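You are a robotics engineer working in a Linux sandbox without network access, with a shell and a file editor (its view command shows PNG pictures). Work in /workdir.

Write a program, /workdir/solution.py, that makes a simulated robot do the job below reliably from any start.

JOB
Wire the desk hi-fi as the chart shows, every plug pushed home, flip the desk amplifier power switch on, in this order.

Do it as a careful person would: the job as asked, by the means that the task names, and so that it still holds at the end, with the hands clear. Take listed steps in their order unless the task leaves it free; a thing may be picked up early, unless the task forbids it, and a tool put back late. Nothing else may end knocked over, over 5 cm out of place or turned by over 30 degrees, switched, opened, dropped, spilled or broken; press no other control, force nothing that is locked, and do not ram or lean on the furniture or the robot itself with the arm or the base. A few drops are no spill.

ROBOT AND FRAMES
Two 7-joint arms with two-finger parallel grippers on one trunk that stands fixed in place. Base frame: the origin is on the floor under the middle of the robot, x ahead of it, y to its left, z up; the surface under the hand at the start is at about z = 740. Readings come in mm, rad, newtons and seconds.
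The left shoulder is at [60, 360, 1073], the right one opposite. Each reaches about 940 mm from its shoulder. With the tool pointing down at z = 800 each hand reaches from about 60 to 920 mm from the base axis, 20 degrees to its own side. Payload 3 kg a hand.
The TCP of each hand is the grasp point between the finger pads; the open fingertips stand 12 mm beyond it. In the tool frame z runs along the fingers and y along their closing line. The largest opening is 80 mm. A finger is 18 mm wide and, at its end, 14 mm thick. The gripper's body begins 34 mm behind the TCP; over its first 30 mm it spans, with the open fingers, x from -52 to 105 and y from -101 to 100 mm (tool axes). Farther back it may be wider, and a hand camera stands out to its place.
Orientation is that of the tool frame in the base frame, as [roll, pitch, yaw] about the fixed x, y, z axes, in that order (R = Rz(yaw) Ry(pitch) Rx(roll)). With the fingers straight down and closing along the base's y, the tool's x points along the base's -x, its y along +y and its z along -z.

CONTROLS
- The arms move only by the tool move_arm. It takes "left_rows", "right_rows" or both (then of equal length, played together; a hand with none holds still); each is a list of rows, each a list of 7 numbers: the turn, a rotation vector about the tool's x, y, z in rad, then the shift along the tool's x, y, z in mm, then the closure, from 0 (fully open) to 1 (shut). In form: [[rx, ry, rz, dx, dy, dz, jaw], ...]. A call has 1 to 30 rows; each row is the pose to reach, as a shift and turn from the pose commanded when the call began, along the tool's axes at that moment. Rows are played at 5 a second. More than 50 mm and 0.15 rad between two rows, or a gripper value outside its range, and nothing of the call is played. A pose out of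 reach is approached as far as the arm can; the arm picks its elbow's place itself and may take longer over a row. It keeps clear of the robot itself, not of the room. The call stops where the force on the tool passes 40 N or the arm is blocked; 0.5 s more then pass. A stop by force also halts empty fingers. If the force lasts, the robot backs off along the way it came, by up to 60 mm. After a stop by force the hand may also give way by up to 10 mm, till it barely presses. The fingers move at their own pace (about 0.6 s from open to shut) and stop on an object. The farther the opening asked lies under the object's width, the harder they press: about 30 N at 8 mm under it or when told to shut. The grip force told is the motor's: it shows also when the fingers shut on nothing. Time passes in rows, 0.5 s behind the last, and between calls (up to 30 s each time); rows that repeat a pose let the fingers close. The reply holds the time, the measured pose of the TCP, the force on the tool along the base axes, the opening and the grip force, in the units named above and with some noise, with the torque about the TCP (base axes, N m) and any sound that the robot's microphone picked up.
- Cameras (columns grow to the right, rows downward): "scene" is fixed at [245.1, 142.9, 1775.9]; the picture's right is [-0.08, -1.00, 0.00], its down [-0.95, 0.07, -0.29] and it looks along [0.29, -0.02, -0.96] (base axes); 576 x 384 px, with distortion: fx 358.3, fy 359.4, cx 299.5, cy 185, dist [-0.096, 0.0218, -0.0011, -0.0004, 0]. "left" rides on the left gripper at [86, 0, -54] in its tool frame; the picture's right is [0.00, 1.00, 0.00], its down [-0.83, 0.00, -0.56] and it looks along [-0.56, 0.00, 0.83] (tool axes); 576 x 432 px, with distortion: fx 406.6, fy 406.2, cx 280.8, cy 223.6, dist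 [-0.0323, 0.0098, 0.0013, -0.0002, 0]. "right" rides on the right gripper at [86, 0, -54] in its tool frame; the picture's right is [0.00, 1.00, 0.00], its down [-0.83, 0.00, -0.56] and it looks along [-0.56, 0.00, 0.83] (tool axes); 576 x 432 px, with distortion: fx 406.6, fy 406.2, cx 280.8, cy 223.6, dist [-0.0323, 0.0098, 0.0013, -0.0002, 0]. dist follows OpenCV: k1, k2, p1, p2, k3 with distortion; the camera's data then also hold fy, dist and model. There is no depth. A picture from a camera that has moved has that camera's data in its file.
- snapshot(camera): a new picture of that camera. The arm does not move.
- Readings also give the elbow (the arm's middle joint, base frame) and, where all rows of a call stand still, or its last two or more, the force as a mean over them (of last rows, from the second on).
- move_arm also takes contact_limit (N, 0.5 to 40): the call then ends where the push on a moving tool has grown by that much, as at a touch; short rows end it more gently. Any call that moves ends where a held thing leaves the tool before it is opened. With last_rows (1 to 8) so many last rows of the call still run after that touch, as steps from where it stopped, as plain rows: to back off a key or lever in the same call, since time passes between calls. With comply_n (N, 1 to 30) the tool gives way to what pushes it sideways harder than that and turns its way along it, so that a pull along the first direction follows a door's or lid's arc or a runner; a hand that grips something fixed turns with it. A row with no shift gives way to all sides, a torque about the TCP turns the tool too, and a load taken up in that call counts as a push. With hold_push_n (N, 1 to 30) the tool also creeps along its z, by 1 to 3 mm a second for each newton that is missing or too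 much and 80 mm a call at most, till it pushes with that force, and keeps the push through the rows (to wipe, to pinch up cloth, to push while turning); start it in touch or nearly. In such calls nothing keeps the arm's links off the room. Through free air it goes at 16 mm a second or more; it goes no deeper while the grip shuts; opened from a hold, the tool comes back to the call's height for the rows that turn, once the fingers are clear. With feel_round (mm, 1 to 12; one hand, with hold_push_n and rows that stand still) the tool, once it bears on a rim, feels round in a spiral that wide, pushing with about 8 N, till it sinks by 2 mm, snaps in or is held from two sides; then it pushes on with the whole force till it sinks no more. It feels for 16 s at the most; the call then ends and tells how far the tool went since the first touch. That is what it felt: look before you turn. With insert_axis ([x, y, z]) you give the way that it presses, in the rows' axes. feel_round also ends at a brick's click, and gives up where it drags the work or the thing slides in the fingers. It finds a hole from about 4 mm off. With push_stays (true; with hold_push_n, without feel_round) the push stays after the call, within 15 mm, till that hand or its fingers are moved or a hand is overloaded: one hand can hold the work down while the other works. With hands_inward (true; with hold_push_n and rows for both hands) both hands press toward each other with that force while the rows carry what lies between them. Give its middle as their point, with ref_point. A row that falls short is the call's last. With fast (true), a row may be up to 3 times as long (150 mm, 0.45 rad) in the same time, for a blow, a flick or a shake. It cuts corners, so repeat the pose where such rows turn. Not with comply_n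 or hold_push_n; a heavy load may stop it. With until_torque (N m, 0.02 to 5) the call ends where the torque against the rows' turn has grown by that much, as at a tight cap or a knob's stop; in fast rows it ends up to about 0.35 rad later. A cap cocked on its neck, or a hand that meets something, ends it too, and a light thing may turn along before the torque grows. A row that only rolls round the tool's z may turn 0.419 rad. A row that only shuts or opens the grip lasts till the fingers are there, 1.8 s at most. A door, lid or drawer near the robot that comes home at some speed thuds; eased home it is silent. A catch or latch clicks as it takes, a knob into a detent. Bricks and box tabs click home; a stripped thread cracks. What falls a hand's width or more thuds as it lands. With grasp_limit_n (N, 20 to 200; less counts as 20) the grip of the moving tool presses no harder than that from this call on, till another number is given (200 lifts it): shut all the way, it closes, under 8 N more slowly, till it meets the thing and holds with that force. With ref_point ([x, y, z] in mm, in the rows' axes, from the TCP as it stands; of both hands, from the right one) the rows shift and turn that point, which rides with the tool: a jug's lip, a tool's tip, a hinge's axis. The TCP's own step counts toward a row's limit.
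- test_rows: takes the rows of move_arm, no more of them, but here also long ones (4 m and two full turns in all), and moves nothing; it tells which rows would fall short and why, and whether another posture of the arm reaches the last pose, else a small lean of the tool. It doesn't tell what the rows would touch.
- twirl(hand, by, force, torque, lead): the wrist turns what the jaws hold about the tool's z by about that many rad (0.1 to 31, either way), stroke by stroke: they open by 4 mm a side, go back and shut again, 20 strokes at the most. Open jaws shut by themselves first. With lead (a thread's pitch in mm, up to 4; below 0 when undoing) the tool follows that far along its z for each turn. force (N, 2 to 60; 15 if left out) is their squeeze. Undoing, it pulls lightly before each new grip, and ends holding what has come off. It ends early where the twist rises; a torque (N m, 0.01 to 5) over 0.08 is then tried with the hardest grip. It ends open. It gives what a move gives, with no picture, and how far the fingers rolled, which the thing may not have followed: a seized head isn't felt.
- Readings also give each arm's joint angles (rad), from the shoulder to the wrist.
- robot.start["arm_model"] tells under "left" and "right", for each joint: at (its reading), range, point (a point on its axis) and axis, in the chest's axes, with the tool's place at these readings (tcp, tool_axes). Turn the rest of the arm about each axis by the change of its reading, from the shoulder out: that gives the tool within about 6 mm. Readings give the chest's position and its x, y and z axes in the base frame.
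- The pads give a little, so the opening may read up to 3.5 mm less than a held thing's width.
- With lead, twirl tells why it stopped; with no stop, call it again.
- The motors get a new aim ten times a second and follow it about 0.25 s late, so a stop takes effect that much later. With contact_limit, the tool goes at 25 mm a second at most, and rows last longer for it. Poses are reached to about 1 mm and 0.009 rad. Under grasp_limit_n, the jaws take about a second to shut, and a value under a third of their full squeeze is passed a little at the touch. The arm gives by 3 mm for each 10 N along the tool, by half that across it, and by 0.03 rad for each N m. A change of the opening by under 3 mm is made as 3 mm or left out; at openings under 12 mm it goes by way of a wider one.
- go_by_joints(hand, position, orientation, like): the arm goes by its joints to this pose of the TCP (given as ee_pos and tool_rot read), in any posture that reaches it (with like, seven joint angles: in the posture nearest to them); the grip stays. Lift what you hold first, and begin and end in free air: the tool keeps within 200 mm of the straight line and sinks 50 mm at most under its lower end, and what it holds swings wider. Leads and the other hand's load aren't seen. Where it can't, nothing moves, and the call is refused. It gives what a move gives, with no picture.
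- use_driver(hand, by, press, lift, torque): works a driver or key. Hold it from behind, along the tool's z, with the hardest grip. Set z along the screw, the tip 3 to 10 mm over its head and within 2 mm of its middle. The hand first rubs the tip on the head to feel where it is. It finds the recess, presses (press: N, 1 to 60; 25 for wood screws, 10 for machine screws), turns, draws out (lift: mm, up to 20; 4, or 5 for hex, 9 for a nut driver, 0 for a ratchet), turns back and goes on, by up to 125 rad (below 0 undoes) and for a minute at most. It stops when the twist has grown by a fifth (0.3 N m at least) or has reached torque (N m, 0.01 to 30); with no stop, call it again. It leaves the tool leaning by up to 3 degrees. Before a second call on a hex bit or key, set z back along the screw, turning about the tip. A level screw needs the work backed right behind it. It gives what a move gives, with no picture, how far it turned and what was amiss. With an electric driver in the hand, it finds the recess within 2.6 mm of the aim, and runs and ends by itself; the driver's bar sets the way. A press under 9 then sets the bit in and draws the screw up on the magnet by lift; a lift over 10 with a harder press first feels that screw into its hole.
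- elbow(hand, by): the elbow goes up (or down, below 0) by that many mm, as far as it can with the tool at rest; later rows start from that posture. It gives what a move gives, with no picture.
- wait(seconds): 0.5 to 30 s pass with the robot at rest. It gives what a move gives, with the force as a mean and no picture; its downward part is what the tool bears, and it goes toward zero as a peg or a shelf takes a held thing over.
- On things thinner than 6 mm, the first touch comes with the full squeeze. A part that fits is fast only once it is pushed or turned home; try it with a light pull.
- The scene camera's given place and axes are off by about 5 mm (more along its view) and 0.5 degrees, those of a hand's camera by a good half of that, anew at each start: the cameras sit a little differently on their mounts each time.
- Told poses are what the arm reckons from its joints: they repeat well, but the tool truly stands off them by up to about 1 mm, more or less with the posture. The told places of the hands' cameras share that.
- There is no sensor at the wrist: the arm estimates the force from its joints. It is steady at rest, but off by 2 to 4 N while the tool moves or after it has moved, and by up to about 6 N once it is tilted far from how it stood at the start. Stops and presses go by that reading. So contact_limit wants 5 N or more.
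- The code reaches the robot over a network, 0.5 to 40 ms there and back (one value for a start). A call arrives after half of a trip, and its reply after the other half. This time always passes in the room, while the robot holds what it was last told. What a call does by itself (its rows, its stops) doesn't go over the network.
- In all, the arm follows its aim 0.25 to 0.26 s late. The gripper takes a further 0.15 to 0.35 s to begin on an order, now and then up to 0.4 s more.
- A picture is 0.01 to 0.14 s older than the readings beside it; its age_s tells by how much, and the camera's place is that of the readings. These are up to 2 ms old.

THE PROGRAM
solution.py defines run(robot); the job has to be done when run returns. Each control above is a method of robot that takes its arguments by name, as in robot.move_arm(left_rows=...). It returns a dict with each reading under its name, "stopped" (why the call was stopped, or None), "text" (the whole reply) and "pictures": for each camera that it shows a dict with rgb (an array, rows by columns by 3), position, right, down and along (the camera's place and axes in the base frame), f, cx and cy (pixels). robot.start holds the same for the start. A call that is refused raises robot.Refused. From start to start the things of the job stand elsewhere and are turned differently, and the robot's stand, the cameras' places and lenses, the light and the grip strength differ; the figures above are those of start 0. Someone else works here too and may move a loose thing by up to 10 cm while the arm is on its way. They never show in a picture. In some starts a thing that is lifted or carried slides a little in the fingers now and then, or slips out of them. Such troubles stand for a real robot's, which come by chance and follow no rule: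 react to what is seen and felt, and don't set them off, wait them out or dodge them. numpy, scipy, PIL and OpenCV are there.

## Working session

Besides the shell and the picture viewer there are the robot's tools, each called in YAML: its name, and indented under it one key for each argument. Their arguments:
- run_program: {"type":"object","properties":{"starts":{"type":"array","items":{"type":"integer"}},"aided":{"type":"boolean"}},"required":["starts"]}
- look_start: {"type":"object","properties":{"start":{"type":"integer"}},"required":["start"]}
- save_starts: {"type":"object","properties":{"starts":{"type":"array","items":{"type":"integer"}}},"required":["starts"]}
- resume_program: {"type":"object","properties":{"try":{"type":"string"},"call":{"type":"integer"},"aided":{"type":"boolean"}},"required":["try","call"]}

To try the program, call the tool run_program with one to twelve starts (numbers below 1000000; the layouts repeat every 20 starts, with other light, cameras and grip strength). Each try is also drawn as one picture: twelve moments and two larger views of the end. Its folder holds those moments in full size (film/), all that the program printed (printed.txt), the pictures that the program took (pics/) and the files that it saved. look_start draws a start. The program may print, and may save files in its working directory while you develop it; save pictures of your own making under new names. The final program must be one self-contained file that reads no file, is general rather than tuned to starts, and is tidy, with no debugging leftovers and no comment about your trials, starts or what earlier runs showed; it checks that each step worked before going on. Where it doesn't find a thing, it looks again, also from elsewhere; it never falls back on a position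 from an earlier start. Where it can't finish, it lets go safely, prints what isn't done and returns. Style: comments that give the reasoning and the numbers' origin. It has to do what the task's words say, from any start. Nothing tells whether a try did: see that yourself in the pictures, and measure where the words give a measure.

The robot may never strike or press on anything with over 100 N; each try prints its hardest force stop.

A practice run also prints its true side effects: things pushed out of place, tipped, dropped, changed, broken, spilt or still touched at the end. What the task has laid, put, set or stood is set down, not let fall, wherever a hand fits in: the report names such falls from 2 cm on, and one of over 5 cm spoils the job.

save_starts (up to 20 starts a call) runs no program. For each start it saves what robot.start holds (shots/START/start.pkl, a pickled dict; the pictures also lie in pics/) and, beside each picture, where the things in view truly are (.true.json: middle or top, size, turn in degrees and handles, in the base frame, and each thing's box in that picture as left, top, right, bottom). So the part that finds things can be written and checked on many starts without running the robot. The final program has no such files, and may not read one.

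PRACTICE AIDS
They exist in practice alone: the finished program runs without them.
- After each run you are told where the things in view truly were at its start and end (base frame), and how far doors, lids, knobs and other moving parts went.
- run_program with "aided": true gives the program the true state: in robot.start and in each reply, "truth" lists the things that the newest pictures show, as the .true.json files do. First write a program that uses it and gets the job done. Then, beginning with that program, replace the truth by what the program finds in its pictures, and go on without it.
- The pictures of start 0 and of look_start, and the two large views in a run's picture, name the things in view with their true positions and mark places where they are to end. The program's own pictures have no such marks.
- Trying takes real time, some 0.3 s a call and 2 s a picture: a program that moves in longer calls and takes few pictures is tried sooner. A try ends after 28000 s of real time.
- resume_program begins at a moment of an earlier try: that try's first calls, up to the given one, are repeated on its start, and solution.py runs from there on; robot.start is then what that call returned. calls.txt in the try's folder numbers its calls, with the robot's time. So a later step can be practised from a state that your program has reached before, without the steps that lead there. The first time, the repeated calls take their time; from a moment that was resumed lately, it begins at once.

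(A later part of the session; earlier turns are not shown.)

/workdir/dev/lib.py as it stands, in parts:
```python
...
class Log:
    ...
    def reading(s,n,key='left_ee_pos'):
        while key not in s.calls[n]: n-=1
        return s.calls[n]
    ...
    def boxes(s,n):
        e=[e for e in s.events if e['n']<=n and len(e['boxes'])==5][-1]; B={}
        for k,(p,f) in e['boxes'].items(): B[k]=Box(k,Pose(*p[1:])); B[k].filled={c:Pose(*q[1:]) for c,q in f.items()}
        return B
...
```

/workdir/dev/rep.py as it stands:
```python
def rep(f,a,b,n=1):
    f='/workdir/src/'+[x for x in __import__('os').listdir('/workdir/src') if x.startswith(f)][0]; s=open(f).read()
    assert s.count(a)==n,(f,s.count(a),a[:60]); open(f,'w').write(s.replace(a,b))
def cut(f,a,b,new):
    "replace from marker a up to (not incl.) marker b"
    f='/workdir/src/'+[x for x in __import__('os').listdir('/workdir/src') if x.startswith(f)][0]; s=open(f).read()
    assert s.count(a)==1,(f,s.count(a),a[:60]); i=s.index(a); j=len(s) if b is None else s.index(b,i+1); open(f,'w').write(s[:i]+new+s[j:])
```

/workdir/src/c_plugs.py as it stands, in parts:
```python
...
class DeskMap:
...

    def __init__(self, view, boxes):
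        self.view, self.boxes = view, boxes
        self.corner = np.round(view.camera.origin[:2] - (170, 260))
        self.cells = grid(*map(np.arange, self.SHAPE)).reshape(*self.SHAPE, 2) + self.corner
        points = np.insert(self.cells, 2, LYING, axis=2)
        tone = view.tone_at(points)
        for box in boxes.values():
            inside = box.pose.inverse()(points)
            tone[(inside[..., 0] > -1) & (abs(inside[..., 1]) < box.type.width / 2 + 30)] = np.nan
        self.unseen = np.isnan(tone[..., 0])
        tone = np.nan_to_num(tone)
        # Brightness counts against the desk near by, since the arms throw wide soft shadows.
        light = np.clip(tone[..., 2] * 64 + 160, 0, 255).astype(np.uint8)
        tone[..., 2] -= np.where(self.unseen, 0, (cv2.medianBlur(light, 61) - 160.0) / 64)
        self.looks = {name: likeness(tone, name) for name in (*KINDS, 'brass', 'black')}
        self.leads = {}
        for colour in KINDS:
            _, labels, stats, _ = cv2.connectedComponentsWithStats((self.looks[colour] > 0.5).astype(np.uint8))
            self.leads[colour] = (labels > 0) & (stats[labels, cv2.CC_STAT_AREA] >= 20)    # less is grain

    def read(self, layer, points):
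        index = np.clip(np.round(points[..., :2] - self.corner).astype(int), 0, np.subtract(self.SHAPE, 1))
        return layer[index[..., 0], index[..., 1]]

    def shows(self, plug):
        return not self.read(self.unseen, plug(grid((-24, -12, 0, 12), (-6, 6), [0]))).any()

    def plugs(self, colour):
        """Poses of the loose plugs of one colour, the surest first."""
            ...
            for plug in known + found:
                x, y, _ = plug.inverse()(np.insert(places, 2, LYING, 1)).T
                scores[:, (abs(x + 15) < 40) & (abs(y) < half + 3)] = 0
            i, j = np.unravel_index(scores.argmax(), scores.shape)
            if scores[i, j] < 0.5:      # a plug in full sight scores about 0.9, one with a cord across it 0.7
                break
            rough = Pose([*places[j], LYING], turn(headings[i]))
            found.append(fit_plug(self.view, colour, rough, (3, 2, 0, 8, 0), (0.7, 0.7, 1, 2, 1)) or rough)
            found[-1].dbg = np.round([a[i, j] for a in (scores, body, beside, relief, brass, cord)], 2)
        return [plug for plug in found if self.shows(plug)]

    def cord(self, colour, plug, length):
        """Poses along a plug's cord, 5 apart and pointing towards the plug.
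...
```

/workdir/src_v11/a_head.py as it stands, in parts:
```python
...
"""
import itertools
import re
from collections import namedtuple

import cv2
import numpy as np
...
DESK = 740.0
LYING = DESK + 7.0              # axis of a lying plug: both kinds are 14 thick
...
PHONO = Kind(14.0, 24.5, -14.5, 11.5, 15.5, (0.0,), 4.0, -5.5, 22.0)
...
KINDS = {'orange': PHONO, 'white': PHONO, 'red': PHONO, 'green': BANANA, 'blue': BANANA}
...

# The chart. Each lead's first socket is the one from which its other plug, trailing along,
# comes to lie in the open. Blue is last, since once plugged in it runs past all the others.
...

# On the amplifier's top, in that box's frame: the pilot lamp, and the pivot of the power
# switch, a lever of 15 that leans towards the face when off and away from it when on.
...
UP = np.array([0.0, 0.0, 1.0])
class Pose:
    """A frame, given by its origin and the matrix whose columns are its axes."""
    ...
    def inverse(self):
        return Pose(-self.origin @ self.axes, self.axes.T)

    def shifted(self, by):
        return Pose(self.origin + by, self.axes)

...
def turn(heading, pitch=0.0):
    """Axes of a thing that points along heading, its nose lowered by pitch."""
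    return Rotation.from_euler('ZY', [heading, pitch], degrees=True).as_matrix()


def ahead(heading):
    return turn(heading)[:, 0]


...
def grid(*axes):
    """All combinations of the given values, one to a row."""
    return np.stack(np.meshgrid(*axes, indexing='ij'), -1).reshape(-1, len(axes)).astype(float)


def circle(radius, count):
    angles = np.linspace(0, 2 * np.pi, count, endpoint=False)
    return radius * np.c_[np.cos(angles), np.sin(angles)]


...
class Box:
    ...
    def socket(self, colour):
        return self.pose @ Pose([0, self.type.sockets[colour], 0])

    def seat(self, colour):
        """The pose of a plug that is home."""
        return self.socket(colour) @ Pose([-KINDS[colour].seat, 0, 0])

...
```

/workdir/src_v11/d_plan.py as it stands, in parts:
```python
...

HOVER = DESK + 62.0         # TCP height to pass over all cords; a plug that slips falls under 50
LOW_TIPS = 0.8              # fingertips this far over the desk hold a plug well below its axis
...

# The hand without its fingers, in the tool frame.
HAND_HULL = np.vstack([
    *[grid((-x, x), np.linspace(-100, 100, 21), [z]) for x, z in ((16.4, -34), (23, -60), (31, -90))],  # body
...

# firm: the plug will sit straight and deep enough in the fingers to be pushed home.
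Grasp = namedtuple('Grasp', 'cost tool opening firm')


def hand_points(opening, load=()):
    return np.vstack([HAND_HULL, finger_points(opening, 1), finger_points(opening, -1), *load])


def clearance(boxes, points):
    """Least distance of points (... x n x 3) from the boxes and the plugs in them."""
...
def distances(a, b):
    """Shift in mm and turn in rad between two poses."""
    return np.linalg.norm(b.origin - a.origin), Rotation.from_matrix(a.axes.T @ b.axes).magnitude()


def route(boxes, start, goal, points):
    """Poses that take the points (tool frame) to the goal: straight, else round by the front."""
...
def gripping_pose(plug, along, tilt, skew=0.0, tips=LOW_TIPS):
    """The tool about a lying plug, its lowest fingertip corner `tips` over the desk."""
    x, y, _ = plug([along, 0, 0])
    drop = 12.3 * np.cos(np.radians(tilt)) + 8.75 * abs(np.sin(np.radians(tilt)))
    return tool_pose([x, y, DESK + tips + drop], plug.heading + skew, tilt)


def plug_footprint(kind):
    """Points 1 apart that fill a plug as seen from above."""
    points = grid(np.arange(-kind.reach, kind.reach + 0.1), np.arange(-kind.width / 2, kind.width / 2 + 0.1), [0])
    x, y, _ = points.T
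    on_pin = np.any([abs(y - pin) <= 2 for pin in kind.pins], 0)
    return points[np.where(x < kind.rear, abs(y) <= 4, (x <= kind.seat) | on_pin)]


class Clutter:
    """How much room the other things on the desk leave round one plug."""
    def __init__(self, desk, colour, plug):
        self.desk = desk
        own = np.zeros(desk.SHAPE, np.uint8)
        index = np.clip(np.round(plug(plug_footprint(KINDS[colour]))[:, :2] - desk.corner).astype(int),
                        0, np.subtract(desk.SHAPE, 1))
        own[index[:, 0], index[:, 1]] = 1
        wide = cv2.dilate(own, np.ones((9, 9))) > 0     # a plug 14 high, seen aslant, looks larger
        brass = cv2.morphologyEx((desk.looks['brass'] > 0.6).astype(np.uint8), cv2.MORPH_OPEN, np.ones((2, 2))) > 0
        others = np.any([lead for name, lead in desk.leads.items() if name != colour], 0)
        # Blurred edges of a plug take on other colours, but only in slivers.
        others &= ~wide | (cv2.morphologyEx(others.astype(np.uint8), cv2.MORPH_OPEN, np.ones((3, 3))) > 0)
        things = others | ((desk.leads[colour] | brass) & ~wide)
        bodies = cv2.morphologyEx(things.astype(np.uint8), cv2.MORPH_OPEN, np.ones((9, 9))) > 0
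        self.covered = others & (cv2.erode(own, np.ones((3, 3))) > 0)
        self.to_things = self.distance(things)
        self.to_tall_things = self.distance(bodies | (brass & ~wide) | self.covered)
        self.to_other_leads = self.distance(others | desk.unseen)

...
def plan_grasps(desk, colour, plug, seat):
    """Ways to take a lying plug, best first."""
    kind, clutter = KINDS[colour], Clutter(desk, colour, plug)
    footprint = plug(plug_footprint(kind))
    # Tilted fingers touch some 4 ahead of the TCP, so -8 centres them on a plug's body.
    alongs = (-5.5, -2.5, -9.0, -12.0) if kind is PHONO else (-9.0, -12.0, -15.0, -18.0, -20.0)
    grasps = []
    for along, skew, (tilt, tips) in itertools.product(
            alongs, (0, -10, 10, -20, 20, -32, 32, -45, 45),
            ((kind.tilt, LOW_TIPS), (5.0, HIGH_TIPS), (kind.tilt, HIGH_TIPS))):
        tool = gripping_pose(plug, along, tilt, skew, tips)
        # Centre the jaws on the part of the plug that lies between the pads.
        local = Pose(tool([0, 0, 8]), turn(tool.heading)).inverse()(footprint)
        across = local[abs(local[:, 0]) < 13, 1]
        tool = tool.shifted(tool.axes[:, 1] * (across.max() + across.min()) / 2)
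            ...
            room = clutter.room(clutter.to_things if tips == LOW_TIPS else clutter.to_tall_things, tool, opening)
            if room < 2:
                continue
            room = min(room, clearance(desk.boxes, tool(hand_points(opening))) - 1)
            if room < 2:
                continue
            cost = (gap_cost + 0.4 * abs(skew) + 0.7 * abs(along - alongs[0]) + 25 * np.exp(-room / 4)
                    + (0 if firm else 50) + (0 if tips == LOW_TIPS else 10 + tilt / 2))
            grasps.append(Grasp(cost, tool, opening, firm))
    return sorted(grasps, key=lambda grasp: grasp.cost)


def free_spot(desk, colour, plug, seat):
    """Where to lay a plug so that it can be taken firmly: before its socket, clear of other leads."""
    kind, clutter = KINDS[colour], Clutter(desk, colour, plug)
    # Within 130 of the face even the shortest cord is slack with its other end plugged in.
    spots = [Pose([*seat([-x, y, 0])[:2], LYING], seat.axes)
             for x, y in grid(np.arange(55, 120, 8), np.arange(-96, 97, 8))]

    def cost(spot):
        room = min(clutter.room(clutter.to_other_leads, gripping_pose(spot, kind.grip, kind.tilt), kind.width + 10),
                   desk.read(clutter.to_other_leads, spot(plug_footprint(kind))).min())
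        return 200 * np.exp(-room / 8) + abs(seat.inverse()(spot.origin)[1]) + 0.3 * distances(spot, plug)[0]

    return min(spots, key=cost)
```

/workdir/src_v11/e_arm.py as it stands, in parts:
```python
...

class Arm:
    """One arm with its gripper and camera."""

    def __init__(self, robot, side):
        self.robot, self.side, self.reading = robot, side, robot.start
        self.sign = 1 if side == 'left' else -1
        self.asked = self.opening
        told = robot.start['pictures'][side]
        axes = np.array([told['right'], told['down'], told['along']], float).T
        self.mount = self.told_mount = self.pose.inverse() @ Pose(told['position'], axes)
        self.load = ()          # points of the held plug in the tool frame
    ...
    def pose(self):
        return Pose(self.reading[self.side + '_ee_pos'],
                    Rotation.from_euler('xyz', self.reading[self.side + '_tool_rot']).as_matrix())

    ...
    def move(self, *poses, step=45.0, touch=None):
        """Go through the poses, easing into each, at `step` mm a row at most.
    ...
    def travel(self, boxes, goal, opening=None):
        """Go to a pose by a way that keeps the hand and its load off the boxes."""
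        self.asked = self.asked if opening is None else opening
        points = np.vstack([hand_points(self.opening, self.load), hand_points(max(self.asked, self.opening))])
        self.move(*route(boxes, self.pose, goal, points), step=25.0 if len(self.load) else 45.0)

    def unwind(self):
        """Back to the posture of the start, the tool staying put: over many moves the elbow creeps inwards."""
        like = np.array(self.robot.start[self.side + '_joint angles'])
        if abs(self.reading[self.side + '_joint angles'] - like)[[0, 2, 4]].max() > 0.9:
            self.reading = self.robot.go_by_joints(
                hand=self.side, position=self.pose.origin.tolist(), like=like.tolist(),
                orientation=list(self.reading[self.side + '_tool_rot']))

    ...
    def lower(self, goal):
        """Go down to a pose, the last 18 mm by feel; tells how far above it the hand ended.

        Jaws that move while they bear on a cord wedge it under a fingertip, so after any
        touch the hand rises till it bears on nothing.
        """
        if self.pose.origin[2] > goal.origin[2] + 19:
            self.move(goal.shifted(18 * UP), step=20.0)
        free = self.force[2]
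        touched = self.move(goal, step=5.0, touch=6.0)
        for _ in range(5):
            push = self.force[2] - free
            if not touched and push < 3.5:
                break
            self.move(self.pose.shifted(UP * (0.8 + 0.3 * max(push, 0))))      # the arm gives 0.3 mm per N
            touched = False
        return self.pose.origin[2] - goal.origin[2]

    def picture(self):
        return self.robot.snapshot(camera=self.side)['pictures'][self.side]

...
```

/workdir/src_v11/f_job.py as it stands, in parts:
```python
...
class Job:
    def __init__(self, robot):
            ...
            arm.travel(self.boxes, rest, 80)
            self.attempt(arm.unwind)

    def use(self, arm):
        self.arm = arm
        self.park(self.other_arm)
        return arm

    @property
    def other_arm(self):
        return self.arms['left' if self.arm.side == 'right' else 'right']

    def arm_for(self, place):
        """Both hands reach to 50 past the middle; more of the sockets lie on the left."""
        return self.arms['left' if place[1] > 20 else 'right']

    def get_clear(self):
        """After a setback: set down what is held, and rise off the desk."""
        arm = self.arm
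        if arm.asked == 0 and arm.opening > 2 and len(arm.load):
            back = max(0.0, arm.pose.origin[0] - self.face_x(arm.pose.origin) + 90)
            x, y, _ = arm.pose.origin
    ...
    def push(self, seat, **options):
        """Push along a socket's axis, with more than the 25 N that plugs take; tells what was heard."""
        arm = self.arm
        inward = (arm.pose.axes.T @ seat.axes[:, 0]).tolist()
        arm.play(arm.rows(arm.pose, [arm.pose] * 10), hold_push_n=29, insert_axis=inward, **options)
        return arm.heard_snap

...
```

```bash
cd /workdir && cat > /tmp/e.py <<'E'
exec(open('/workdir/dev/rep.py').read())
rep('c',"""            found[-1].dbg = np.round([a[i, j] for a in (scores, body, beside, relief, brass, cord)], 2)
""","")
rep('c',"""        self.unseen = np.isnan(tone[..., 0])
        tone = np.nan_to_num(tone)
""","""        self.unseen = np.isnan(tone[..., 0])
        tone = np.nan_to_num(tone)
        strange = (np.hypot(tone[..., 0], tone[..., 1]) > 0.3) | (tone[..., 2] < -0.8)
        self.unseen |= cv2.medianBlur(strange.astype(np.uint8), 81) > 0         # beyond the desk's edge
""")
rep('c','''    def __init__(self, view, boxes):
        self.view, self.boxes = view, boxes
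''','''    def __init__(self, view, boxes, aim):
        self.view, self.boxes, self.aim = view, boxes, aim
''')
rep('c','''    def shows(self, plug):
''','''    def centres(self, plug):
        """Off the picture's middle, heights show as shifts and the plug's surroundings are cut off."""
        x, y, _ = plug.origin - self.aim
        return -85 < x < 120 and abs(y) < 80 and self.shows(plug)

    def shows(self, plug):
''')
rep('a',"import itertools\nimport re\nfrom collections import namedtuple\n","import itertools\nimport re\nfrom collections import Counter, namedtuple\nfrom functools import lru_cache\n")
cut('a','# The chart. Each lead','# On the amplifier',"""# The chart: the boxes that each lead joins.
CHART = {
    'orange': ('player', 'converter'),
    'white': ('converter', 'amplifier'),
    'red': ('converter', 'amplifier'),
    'green': ('amplifier', 'right speaker'),
    'blue': ('left speaker', 'amplifier'),
}
CORD_LENGTHS = {'orange': 285, 'white': 295, 'red': 295, 'green': 350, 'blue': 850}

""")
rep('d','HOVER = DESK + 62.0         # TCP height to pass over all cords; a plug that slips falls under 50','HOVER = DESK + 68.0         # TCP height at which fingers and a held plug pass over all cords')
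rep('d',"""# firm: the plug will sit straight and deep enough in the fingers to be pushed home.
Grasp = namedtuple('Grasp', 'cost tool opening firm')
""","""# firm: the plug will sit straight and deep enough in the fingers to be pushed home.
# covered: its nose lies under another cord, which it would take along if lifted there.
Grasp = namedtuple('Grasp', 'cost tool opening firm covered')
""")
rep('d',"""        self.covered = others & (cv2.erode(own, np.ones((3, 3))) > 0)
""","""        crossing = others & (cv2.erode(own, np.ones((3, 3))) > 0)
""")
rep('d',"(brass & ~wide) | self.covered)","(brass & ~wide) | crossing)")
rep('d',"""    footprint = plug(plug_footprint(kind))
""","""    footprint = plug(plug_footprint(kind))
    nose = plug(grid(np.arange(kind.front, kind.reach + 5, 2), kind.pins, [0]))
    covered = desk.read(clutter.to_other_leads, nose).min() < 6
""")
rep('d',"Grasp(cost, tool, opening, firm))","Grasp(cost, tool, opening, firm, covered))")
cut('d','def free_spot(',None,'''def hanging_cord(colour, sockets):
    """Outline of a lead's stiff cord where it stands out over the desk from one or two sockets."""
    if len(sockets) == 1:
        return np.float32([sockets[0][:2], sockets[0][:2] - (120, 0)])
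    right, left = sorted((socket[:2] for socket in sockets), key=lambda socket: socket[1])
    radius = (left[1] - right[1]) / 2
    legs = 40 + (CORD_LENGTHS[colour] - np.pi * radius) / 2         # the cord begins 40 from the face
    bow = (left + right) / 2 - (legs, 0) + circle(radius, 24)[6:19]
    return np.float32([left + (99, 0), *bow, right + (99, 0)])


def hanging_cords(boxes, plugged):
    """The outlines for all leads, if these sockets, as (colour, name of box), are filled."""
    ends = {colour: [boxes[name].socket(colour).origin for name in names if (colour, name) in plugged]
            for colour, names in CHART.items()}
    return [hanging_cord(colour, sockets) for colour, sockets in ends.items() if sockets]


def depth_in(outline, point):
    """How far a point lies inside an outline; outside it is negative."""
    return cv2.pointPolygonTest(outline, (float(point[0]), float(point[1])), True)


def is_ringed(cords, point):
    return any(depth_in(cord, point) > 0 for cord in cords)


def is_trapped(cords, point, socket):
    """Within a closed lead, its socket outside: carried there, it would drag that lead and its boxes along."""
    return any(depth_in(cord, point) > 0 > depth_in(cord, socket) for cord in cords)


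def hindrance(cords, colour, point, socket):
    """What hanging cords add to the work of taking a plug, in extra handlings to be expected.

    The open fingers reach some 22 beyond its sides.
    """
    gaps = np.array([max(abs(depth_in(cord, point)) - KINDS[colour].width / 2, 0) for cord in cords])
    return 2 * np.exp(-(gaps / 27) ** 2).sum() + 0.4 * is_ringed(cords, point) + 3 * is_trapped(cords, point, socket)


def filled_sockets(boxes):
    return frozenset((colour, box.name) for box in boxes.values() for colour in box.filled)


def partner_of(socket):
    colour, name = socket
    return colour, next(other for other in CHART[colour] if other != name)


def rank_sockets(boxes, plugs):
    """For each socket with a known plug: the hindrance of the best order that begins with it."""
    sockets = {(colour, name): boxes[name].socket(colour).origin for colour in CHART for name in CHART[colour]}

    def trailed(key):
        """A light plug goes a third of the way to where its cord, 95 wide, would have it beside its partner."""
        plug, first = plugs[key].origin, sockets[partner_of(key)]
        beside = first + [-90, np.copysign(95, sockets[key][1] - first[1]), 0]
        return plug + (beside - plug) * (0.33 if KINDS[key[0]] is PHONO else 0.0)

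    def cost(key, plugged):
        place = trailed(key) if partner_of(key) in plugs and partner_of(key) in plugged else plugs[key].origin
        return hindrance(cords_of(plugged), key[0], place, sockets[key]) + least(plugged | {key})

    @lru_cache(None)
    def cords_of(plugged):
        return hanging_cords(boxes, plugged)

    @lru_cache(None)
    def least(plugged):
        return min((cost(key, plugged) for key in plugs if key not in plugged), default=0.0)

    return {key: cost(key, filled_sockets(boxes)) for key in plugs}


def free_spots(desk, colour, plug, seat):
    """Where to lay a plug so that it can be taken firmly, best first: before its socket, clear of other leads."""
    kind, clutter = KINDS[colour], Clutter(desk, colour, plug)
    cords = hanging_cords(desk.boxes, filled_sockets(desk.boxes))
    # Within 130 of the face even the shortest cord is slack with its other end plugged in.
    spots = [Pose([*seat([-x, y, 0])[:2], LYING], seat.axes)
             for x, y in grid(np.arange(55, 120, 8), np.arange(-96, 97, 8))]

    def cost(spot):
        room = min(clutter.room(clutter.to_other_leads, gripping_pose(spot, kind.grip, kind.tilt), kind.width + 10),
                   desk.read(clutter.to_other_leads, spot(plug_footprint(kind))).min())
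        return (200 * np.exp(-room / 8) + 100 * hindrance(cords, colour, spot.origin, seat.origin)
                + 0.6 * abs(seat.inverse()(spot.origin)[1]) + 0.3 * abs(distances(spot, plug)[0] - 50))

    return sorted(spots, key=cost)


def plan_drags(desk, colour, plug, seat):
    """Ways to draw a plug to a free spot by its cord, best first, as the tool's poses to go through."""
    clutter, cords = Clutter(desk, colour, plug), hanging_cords(desk.boxes, filled_sockets(desk.boxes))
    anchors = [box.filled[colour]([-KINDS[colour].reach, 0, 0]) for box in desk.boxes.values() if colour in box.filled]
    spots, drags = free_spots(desk, colour, plug, seat)[:60], []
    for length, piece in list(zip(itertools.count(0, 5), desk.cord(colour, plug, 130)))[3::2]:
        # A pinch is the same either way round; the camera is kept on the robot's side.
        pinch = gripping_pose(piece @ Pose([0, 0, 0], turn(180 * (abs(piece.heading) > 90))), 0, 5)
        room = min(clutter.room(clutter.to_other_leads, pinch, PINCH_OPENING),
                   clearance(desk.boxes, pinch(hand_points(PINCH_OPENING))))
        if room < 2 or desk.read(desk.looks[colour], piece.origin) < 0.4:
            continue
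        # First out backwards from under what lies on it, then to the spot; a fifth of the cord stays slack.
        for (rank, spot), back in itertools.product(enumerate(spots), (40, 0)):
            way = [pinch.shifted(-back * ahead(plug.heading) + 5 * UP), (spot @ plug.inverse() @ pinch).shifted(5 * UP)]
            path = np.linspace(way[0].origin, way[1].origin, 8)
            slack = all(np.linalg.norm(path - anchor, axis=1).max() < 0.8 * (CORD_LENGTHS[colour] - length)
                        for anchor in anchors)
            crosses = len({tuple(depth_in(cord, point) > -15 for cord in cords if len(cord) > 2)
                           for point in (pinch.origin, *path)}) > 1
            if (slack and not crosses and abs(way[1].heading) < 110
                    and min(clearance(desk.boxes, pose(hand_points(PINCH_OPENING))) for pose in way) > 3):
                drags.append((25 * np.exp(-room / 4) + 0.15 * length + 0.3 * rank + 5 * (back == 0), [pinch, *way]))
                break
    return [poses for _, poses in sorted(drags, key=lambda drag: drag[0])]


''')
rep('d',"""
# The hand without its fingers""","""PINCH_OPENING = 17.0        # round a cord

# The hand without its fingers""")

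# ---- arm
rep('e',"""    @property
    def heard_snap(self):""","""    @property
    def joints(self):
        return np.array(self.reading[self.side + '_joint angles'], float)

    @property
    def heard_snap(self):""")
rep('e',"""        self.move(*route(boxes, self.pose, goal, points), step=25.0 if len(self.load) else 45.0)
""","""        way = route(boxes, self.pose, goal, points)
        if len(self.load):
            self.carry(*way)
        else:       # slowly among the boxes, in case one is not where it was seen
            self.move(*way, step=45.0 if min(self.pose.origin[2], goal.origin[2]) > DESK + 220 else 25.0)

    def carry(self, *poses):
        \"\"\"Move a lead. The lightest box slides from some 15 N on, so a pull of 9 ends it.\"\"\"
        if self.move(*poses, step=20.0, touch=9.0):
            raise Snag('the lead has caught on something')

    def ease_wrist(self):
        \"\"\"Near the shoulder the wrist is bent back to its stop at -0.58; a lower elbow relieves it.\"\"\"
        for _ in range(4):
            if self.joints[5] < -0.25:
                self.reading = self.robot.elbow(hand=self.side, by=-40)
""")
rep('e',"abs(self.reading[self.side + '_joint angles'] - like)","abs(self.joints - like)")
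rep('e','''

class Arm:''','''

class Snag(Setback):
    """A carried lead pulls on something."""


class Arm:''')
rep('e',"""        if self.pose.origin[2] > goal.origin[2] + 19:
""","""        self.ease_wrist()
        if self.pose.origin[2] > goal.origin[2] + 19:
""")
rep('e',"""    def picture(self):""",'''    def push(self, inward, way):
        """Push in short steps till something snaps or clicks; tells whether it did.

        The light boxes slide at little more than a plug takes, so neither the way nor the
        force goes further than needed: plugs and switches take 25 N at most.
        """
        for _ in range(round(way / 1.5)):
            if self.heard_snap or -self.force @ inward > 27:
                break
            self.move(self.pose.shifted(1.5 * inward))
        snapped = self.heard_snap
        self.move(self.pose.shifted(0.13 * (self.force @ inward) * inward))     # the arm gives 0.15 mm per N
        return snapped

    def picture(self):''')
E
python3 /tmp/e.py; grep -n "def \|^class" src/f_job.py
```

```text
5:class Job:
6:    def __init__(self, robot):
17:    def park(self, arm):
24:    def use(self, arm):
30:    def other_arm(self):
33:    def arm_for(self, place):
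37:    def get_clear(self):
50:    def face_x(self, place):
55:    def survey(self, names):
74:    def calibrate(self, arm):
85:    def look_down(self, place):
95:    def look_at_socket(self, socket, aside=0.0):
100:    def find_plug(self, colour, box):
121:    def locate_socket(self, colour, box):
134:    def sticks_out(self, colour, box):
148:    def choose_grasp(self, desk, colour, plug, box, firm_only):
150:        def penalty(grasp):
169:    def take(self, colour, plug, grasp):
201:    def lift(self):
212:    def set_down(self, tool):
221:    def measure_hold(self, colour, box, held, aside):
233:    def push(self, seat, **options):
240:    def insert(self, colour, box, gripped):
270:    def let_go(self, colour, box, seat):
277:    def press_home(self, colour, box, out):
290:    def confirm(self, colour, box, pushed_home=True):
304:    def connect(self, colour, box, firm_only):
325:    def open_sockets(self):
332:    def wire_next(self):
343:    def check_wiring(self):
350:    def lamp_is_lit(self):
357:    def flip_switch(self):
380:    def step(self):
391:    def attempt(self, action, *arguments):
399:    def run(self):
415:def run(robot):
```

```bash
cd /workdir && ls src dev && wc -l src/*.py && cat src/a_head.py
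```

```text
dev:
ba.py
base.py
build.py
cal.pkl
cal.py
geo.py
lib.py
m_full.py
m_sw.py
mont.py
obs.pkl
rep.py
stats.py
wrap.py

src:
a_head.py
b_see.py
c_plugs.py
d_plan.py
e_arm.py
f_job.py
  154 src/a_head.py
  279 src/b_see.py
  209 src/c_plugs.py
  278 src/d_plan.py
  162 src/e_arm.py
  416 src/f_job.py
 1498 total
"""Wire the desk hi-fi as its chart shows, then switch the amplifier on.

The chart joins each lead to the two sockets that bear its colour. For every socket the
robot finds a plug of that colour from above, measures the socket from the front, takes
the plug, measures how it sits in the fingers, feels it into the hole and looks whether
it is home. A plug that cannot be taken where it lies is first moved to a free spot.

Lengths are in mm, forces in N and angles in degrees unless said otherwise. The frame of
a plug has x along its pins, that of a box has x into its socket face; both have z up.
"""
import itertools
import re
from collections import Counter, namedtuple
from functools import lru_cache

import cv2
import numpy as np
from scipy.optimize import least_squares
from scipy.spatial.transform import Rotation

# ---------------------------------------------------------------------------------------
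# The hi-fi. Sizes are measured on the parts; where they stand is found anew in each run.
# ---------------------------------------------------------------------------------------

DESK = 740.0
LYING = DESK + 7.0              # axis of a lying plug: both kinds are 14 thick
SOCKET_HEIGHT = DESK + 36.3
FACE_FOOT = DESK + 8.0          # the boxes stand on a recessed plinth
BOX_DEPTH = 150.0

# Along a plug's axis, from its middle: the black strain relief runs from -reach to rear,
# the coloured body on to front, the brass on to reach. The box's face is at seat when the
# plug is home. The TCP goes at grip, the fingers leaning forward by tilt: so the hand
# stays clear of the box when the plug is home, and the hand camera clear of the desk.
Kind = namedtuple('Kind', 'width reach rear front seat pins relief grip tilt')
PHONO = Kind(14.0, 24.5, -14.5, 11.5, 15.5, (0.0,), 4.0, -5.5, 22.0)
BANANA = Kind(32.0, 27.0, -17.0, 11.0, 11.0, (-9.5, 9.5), 4.6, -18.0, 27.0)
KINDS = {'orange': PHONO, 'white': PHONO, 'red': PHONO, 'green': BANANA, 'blue': BANANA}

# sockets: colour -> place to the left of the face's middle. tone: see View.
# extras: what stands on top, as (x from, x to, y from, y to, height over the desk).
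BoxType = namedtuple('BoxType', 'width height tone sockets extras')
BOX_TYPES = {
    'amplifier': BoxType(260, 70, (0.63, -0.1, -1.27),
                         {'white': 105.0, 'red': 63.0, 'blue': -5.0, 'green': -80.0},
                         [(55, 150, -50, 50, 142), (55, 150, -130, 130, 112)]),
    'converter': BoxType(140, 66, (-0.02, 0.07, -0.1),
                         {'orange': 42.5, 'white': -3.5, 'red': -46.0}, [(50, 110, -30, 30, 120)]),
    'player': BoxType(150, 69, (-0.03, 0.1, -0.83), {'orange': -35.0}, []),
    'left speaker': BoxType(110, 190, (0.03, -0.06, -1.45), {'blue': 0.0}, []),
    'right speaker': BoxType(110, 190, (0.03, -0.06, -1.45), {'green': 0.0}, []),
}

# The chart: the boxes that each lead joins.
CHART = {
    'orange': ('player', 'converter'),
    'white': ('converter', 'amplifier'),
    'red': ('converter', 'amplifier'),
    'green': ('amplifier', 'right speaker'),
    'blue': ('left speaker', 'amplifier'),
}
CORD_LENGTHS = {'orange': 285, 'white': 295, 'red': 295, 'green': 350, 'blue': 850}

# On the amplifier's top, in that box's frame: the pilot lamp, and the pivot of the power
# switch, a lever of 15 that leans towards the face when off and away from it when on.
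LAMP = np.array([22.0, -45.0, DESK + 72 - SOCKET_HEIGHT])
SWITCH_PIVOT = np.array([27.0, -85.0, DESK + 70 - SOCKET_HEIGHT])

UP = np.array([0.0, 0.0, 1.0])


class Pose:
    """A frame, given by its origin and the matrix whose columns are its axes."""

    def __init__(self, origin, axes=np.eye(3)):
        self.origin = np.array(origin, float)
        self.axes = axes

    def __call__(self, points):
        return np.asarray(points, float) @ self.axes.T + self.origin

    def __matmul__(self, inner):
        return Pose(self(inner.origin), self.axes @ inner.axes)

    def inverse(self):
        return Pose(-self.origin @ self.axes, self.axes.T)

    def shifted(self, by):
        return Pose(self.origin + by, self.axes)

    @property
    def heading(self):
        """Read off the y axis, which stays level in plugs, boxes and tools alike."""
        return float(np.degrees(np.arctan2(-self.axes[0, 1], self.axes[1, 1])))


def turn(heading, pitch=0.0):
    """Axes of a thing that points along heading, its nose lowered by pitch."""
    return Rotation.from_euler('ZY', [heading, pitch], degrees=True).as_matrix()


def ahead(heading):
    return turn(heading)[:, 0]


def tool_pose(origin, heading, tilt):
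    """Fingers down, leaning along heading by tilt, with the camera behind them."""
    return Pose(origin, turn(heading, -tilt) @ np.diag([-1.0, 1.0, -1.0]))


def wrap(angle):
    return (angle + 180.0) % 360.0 - 180.0


def grid(*axes):
    """All combinations of the given values, one to a row."""
    return np.stack(np.meshgrid(*axes, indexing='ij'), -1).reshape(-1, len(axes)).astype(float)


def circle(radius, count):
    angles = np.linspace(0, 2 * np.pi, count, endpoint=False)
    return radius * np.c_[np.cos(angles), np.sin(angles)]


def ramp(values, start, end):
    """0 at start, 1 at end."""
    return np.clip((values - start) / (end - start), 0.0, 1.0)


class Box:
    """A box of the hi-fi; its pose has the origin mid-face at the height of the sockets."""

    def __init__(self, name, pose):
        self.name, self.pose, self.type = name, pose, BOX_TYPES[name]
        self.filled = {}        # colour -> pose of the plug that is home there

    def socket(self, colour):
        return self.pose @ Pose([0, self.type.sockets[colour], 0])

    def seat(self, colour):
        """The pose of a plug that is home."""
        return self.socket(colour) @ Pose([-KINDS[colour].seat, 0, 0])

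    def blocks(self, plugs=True):
        """The room it takes up, as (x from, x to, y from, y to, height over the desk)."""
        half = self.type.width / 2
        blocks = [(0, BOX_DEPTH, -half, half, self.type.height), *self.type.extras]
        for colour in self.filled if plugs else ():
            kind, y = KINDS[colour], self.type.sockets[colour]
            blocks.append((-kind.seat - kind.reach, 0, y - kind.width / 2, y + kind.width / 2,
                           SOCKET_HEIGHT + 7 - DESK))
        return np.array(blocks, float)
```

```bash
cd /workdir && cat src/c_plugs.py
```

```text
def plug_parts(kind):
    """A plug's convex parts as corner points: strain relief, body, then the brass."""
    def turned(*profile, y=0.0):
        return np.vstack([np.insert(circle(radius, 16) + [y, 0], 0, x, 1) for x, radius in profile])

    relief = turned((-kind.reach, 2.9), (kind.rear, kind.relief))
    if kind is PHONO:
        body = turned((kind.rear, 5.5), (kind.rear + 2, 6.9), (kind.front - 1, 6.9), (kind.front, 6.2))
        return [relief, body, turned((kind.front, 5.5), (kind.seat, 5.5)), turned((kind.seat, 1.6), (kind.reach, 1.6))]
    corners = grid((kind.rear + 1.5, kind.front - 1.5), (-14.5, 14.5), (-5.5, 5.5))      # rounded by 1.5
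    body = (corners[:, None] + 1.5 * np.vstack([np.eye(3), -np.eye(3)])).reshape(-1, 3)
    return [relief, body, *[turned((kind.front, 2), (kind.reach, 2), y=y) for y in kind.pins]]


def plug_outline(view, kind, pose):
    """The outlines of a plug's parts that show in the view: points in its frame, normals, groups."""
    parts = plug_parts(kind)
    eye = pose.inverse()(view.camera.origin)
    points, normals, groups, nearer = [], [], [], []
    for index in sorted(range(len(parts)), key=lambda i: np.linalg.norm(parts[i].mean(0) - eye)):
        pixels = view.project(pose(parts[index])).astype(np.float32)
        hull = cv2.convexHull(pixels, returnPoints=False)[:, 0]
        for a, b in zip(hull, np.roll(hull, -1)):
            du, dv = pixels[b] - pixels[a]
            length = np.hypot(du, dv)
            count = int(np.ceil(length / 3))
            for share in (np.arange(count) + 0.5) / max(count, 1):
                pixel = (pixels[a] + share * (pixels[b] - pixels[a])).tolist()
                if all(cv2.pointPolygonTest(other, pixel, True) < -1 for other in nearer):
                    points.append(parts[index][a] + share * (parts[index][b] - parts[index][a]))
                    normals.append((dv / length, -du / length))
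                    groups.append(8 * index + round(np.arctan2(dv, du) * 4 / np.pi) % 8)
        nearer.append(pixels[hull])
    return np.array(points), np.array(normals), np.array(groups)


def fit_plug(view, colour, pose, spans, steps, doubts=np.inf):
    """The plug's pose near the given one, by its outlines; None if no such plug shows there.

    spans and steps are for x, y, z, heading and pitch in the plug's frame. A change by one
    of its doubts must pay for itself with 1 % more score.
    """
    kind = KINDS[colour]
    free = np.flatnonzero(spans)

    def changes(trials):
        full = np.zeros((len(trials), 5))
        full[:, free] = trials
        return full

    def score(trials):
        change = changes(trials)
        turns = Rotation.from_euler('ZY', change[:, 3:], degrees=True).as_matrix()
        placed = pose(points @ turns.transpose(0, 2, 1) + change[:, None, :3])
        return view.edge_score(placed, normals, groups) / (1 + 0.01 * ((change / doubts) ** 2).sum(1))

    points, normals, groups = plug_outline(view, kind, pose)
    change = changes(search(score, np.array(spans)[free], np.array(steps)[free])[0][None])[0]
    pose = pose @ Pose(change[:3], turn(*change[3:]))
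    return pose if plug_shows(view, colour, pose) else None


def has_colours(colour, body, relief):
    """Whether the first tones have the lead's colour and the second are a black strain relief's."""
    if np.isnan(body[:, 0]).mean() > 0.5 or np.isnan(relief[:, 0]).mean() > 0.5:
        return False
    body, relief = np.nanmedian(body, 0), np.nanmedian(relief, 0)
    if colour == 'white':       # in the hand's shade it is no brighter than the desk, only still neutral
        return bool(np.hypot(body[0], body[1] - 0.05) < 0.2 and body[2] - relief[2] > 0.7)
    return bool(likeness(body, colour) > 0.4 and likeness(relief, 'black') > 0.4)


def plug_shows(view, colour, pose):
    kind = KINDS[colour]
    across = np.linspace(-1, 1, 5) * (kind.width / 2 - 3.5)
    body = view.tone_at(pose(grid(np.linspace(kind.rear + 3, kind.front - 3, 5), across, [5.5])))
    relief = view.tone_at(pose(grid((kind.rear - 5, kind.rear - 3), (-1.5, 0, 1.5), [3.0])))
    return has_colours(colour, body, relief)


def fit_held_plug(view, colour, pose):
    """A held plug's pose, given the one it has if it lay flat and has not slid; else None.

    The pads fix its side and heading, and from behind a slide along its axis hardly shows.
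    That leaves its height and pitch, which the upper halves of four rims tell.
    """
    kind = KINDS[colour]
    arc = circle(1, 36)[3:16]
    rises = np.arange(-14, 14.01, 0.1)

    def rim(x, section, brighter=0):
        """For each rise: how sharp a step (of that sign, going outwards) lies there, and its row."""
        points = pose(np.insert(section, 0, x, 1))
        normals = image_normals(view.project, points, np.insert(np.gradient(section, axis=0), 0, 0, 1) @ pose.axes.T)
        normals *= np.sign(normals[len(arc) // 2, 1])       # the picture is upside down
        pixels = view.project(points + rises[:, None, None] * pose.axes[:, 2])
        steps = np.nan_to_num(sample(view.rgb, pixels + 1.2 * normals) - sample(view.rgb, pixels - 1.2 * normals))
        size = np.sqrt(1 + np.linalg.norm(np.clip(brighter * steps.mean(1), 0, None) if brighter else steps.mean(1), axis=1))
        # The glossy top mirrors the room in soft streaks, which must not count.
        sharpness = size - (np.roll(size, 9) + np.roll(size, -9)) / 2
        at = middles + slopes * x
        return np.interp(at, rises, sharpness), np.interp(at, rises, pixels[:, len(arc) // 2, 1])

    middles, slopes = grid(np.arange(-7, 7.01, 0.1), np.arange(-0.35, 0.351, 0.005)).T
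    top = arc * 6.9 if kind is PHONO else np.c_[arc[:, 0] * 13, np.full(len(arc), 6.9)]
    cord, _ = rim(-kind.reach, arc * 2.5, -1)
    relief, _ = rim(kind.rear, arc * kind.relief, 1)
    rear, rear_row = rim(kind.rear + 1.3, top)
    front, front_row = rim(kind.front - 1, top)
    front[front_row < rear_row + 4] = 0.5        # hidden behind the rear rim, if the plug points down
    best = (cord + relief + rear + front - 0.05 * middles ** 2 - 10 * slopes ** 2).argmax()
    middle, slope = middles[best], slopes[best]
    seen = pose @ Pose([0, 0, middle], turn(0, -np.degrees(np.arctan(slope))))
    face = view.tone_at(seen(np.insert(arc[2:-2] * 5.6, 0, kind.rear, 1)))
    black = view.tone_at(seen(np.insert(arc[2:-2] * 3.5, 0, kind.rear - 3, 1)))
    if not has_colours(colour, face, black):
        return None
    # Its lower end lay on the desk, which is known better than camera and arm measure (to 1.5).
    return seen.shifted(-np.clip(middle + min(slope * kind.rear, slope * kind.front), -1.5, 1.0) * pose.axes[:, 2])


class DeskMap:
    """What a view from above shows in front of the boxes, on a 1 mm grid."""

    SHAPE = (360, 520)      # a little more than the camera sees from the look-down pose

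    def __init__(self, view, boxes, aim):
        self.view, self.boxes, self.aim = view, boxes, aim
        self.corner = np.round(view.camera.origin[:2] - (170, 260))
        self.cells = grid(*map(np.arange, self.SHAPE)).reshape(*self.SHAPE, 2) + self.corner
        points = np.insert(self.cells, 2, LYING, axis=2)
        tone = view.tone_at(points)
        for box in boxes.values():
            inside = box.pose.inverse()(points)
            tone[(inside[..., 0] > -1) & (abs(inside[..., 1]) < box.type.width / 2 + 30)] = np.nan
        self.unseen = np.isnan(tone[..., 0])
        tone = np.nan_to_num(tone)
        strange = (np.hypot(tone[..., 0], tone[..., 1]) > 0.3) | (tone[..., 2] < -0.8)
        self.unseen |= cv2.medianBlur(strange.astype(np.uint8), 81) > 0         # beyond the desk's edge
        # Brightness counts against the desk near by, since the arms throw wide soft shadows.
        light = np.clip(tone[..., 2] * 64 + 160, 0, 255).astype(np.uint8)
        tone[..., 2] -= np.where(self.unseen, 0, (cv2.medianBlur(light, 61) - 160.0) / 64)
        self.looks = {name: likeness(tone, name) for name in (*KINDS, 'brass', 'black')}
        self.leads = {}
        for colour in KINDS:
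            _, labels, stats, _ = cv2.connectedComponentsWithStats((self.looks[colour] > 0.5).astype(np.uint8))
            self.leads[colour] = (labels > 0) & (stats[labels, cv2.CC_STAT_AREA] >= 20)    # less is grain

    def read(self, layer, points):
        index = np.clip(np.round(points[..., :2] - self.corner).astype(int), 0, np.subtract(self.SHAPE, 1))
        return layer[index[..., 0], index[..., 1]]

    def centres(self, plug):
        """Off the picture's middle, heights show as shifts and the plug's surroundings are cut off."""
        x, y, _ = plug.origin - self.aim
        return -85 < x < 120 and abs(y) < 80 and self.shows(plug)

    def shows(self, plug):
        return not self.read(self.unseen, plug(grid((-24, -12, 0, 12), (-6, 6), [0]))).any()

    def plugs(self, colour):
        """Poses of the loose plugs of one colour, the surest first."""
        kind, own = KINDS[colour], self.looks[colour]
        half, along = kind.width / 2, np.linspace(kind.rear + 2.5, kind.front - 2.5, 6)
        template = [(own, grid(along, np.linspace(2 - half, half - 2, 5))),                     # body
                    (own, grid(along, (-half - 3.5, half + 3.5))),                              # beside it
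                    (self.looks['black'], grid(np.linspace(2 - kind.reach, kind.rear - 2.5, 4), (-1.5, 0, 1.5))),
                    (self.looks['brass'], grid(np.linspace(kind.front + 3, kind.reach - 3, 5), kind.pins)),
                    (own, grid(-kind.reach - np.arange(3, 9, 2), [0]))]                         # cord
        # A cord, 4.5 thick, fills 0.4 of a square of 11.
        places = self.cells[::2, ::2][cv2.blur(own, (11, 11))[::2, ::2] > 0.42][:8000]
        headings = np.arange(-180, 180, 5)
        body, beside, relief, brass, cord = np.array(
            [[self.read(layer, places[:, None] + points @ turn(heading)[:2, :2].T).mean(1) for heading in headings]
             for layer, points in template])
        scores = (0.4 * (body - beside) + 0.3 * relief + 0.15 * (brass + cord)) * (body > 0.5)
        # Plugs in sockets stand 29 higher, and so seem further off. They are wiped out with those found.
        known = [Pose(self.view.cast(box.filled[colour].origin, LYING), box.filled[colour].axes)
                 for box in self.boxes.values() if colour in box.filled]
        found = []
        while scores.size and len(known) + len(found) < 2:
            for plug in known + found:
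                x, y, _ = plug.inverse()(np.insert(places, 2, LYING, 1)).T
                scores[:, (abs(x + 15) < 40) & (abs(y) < half + 3)] = 0
            i, j = np.unravel_index(scores.argmax(), scores.shape)
            if scores[i, j] < 0.5:      # a plug in full sight scores about 0.9, one with a cord across it 0.7
                break
            rough = Pose([*places[j], LYING], turn(headings[i]))
            found.append(fit_plug(self.view, colour, rough, (3, 2, 0, 8, 0), (0.7, 0.7, 1, 2, 1)) or rough)
        return [plug for plug in found if self.shows(plug)]

    def cord(self, colour, plug, length):
        """Poses along a plug's cord, 5 apart and pointing towards the plug.

        The best hundred courses are followed at once, which carries over where leads cross it.
        """
        own = cv2.GaussianBlur(self.looks[colour], (0, 0), 1.5)
        courses, scores = np.array([[[*plug([-KINDS[colour].reach, 0, 0])[:2], plug.heading]]]), np.zeros(1)
        for _ in range(length // 5):
            index, bend = grid(range(len(courses)), (-16, -8, 0, 8, 16)).T
            courses = courses[index.astype(int)]
            heading = np.radians(courses[:, -1, 2] + bend)
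            points = courses[:, -1, :2] - 5 * np.c_[np.cos(heading), np.sin(heading)]
            scores = scores[index.astype(int)] + self.read(own, points) - (bend / 40) ** 2
            best = np.argsort(-scores)[:100]
            courses, scores = np.hstack([courses, np.c_[points, np.degrees(heading)][:, None]])[best], scores[best]
        return [Pose([x, y, LYING], turn(heading)) for x, y, heading in courses[0]]
```

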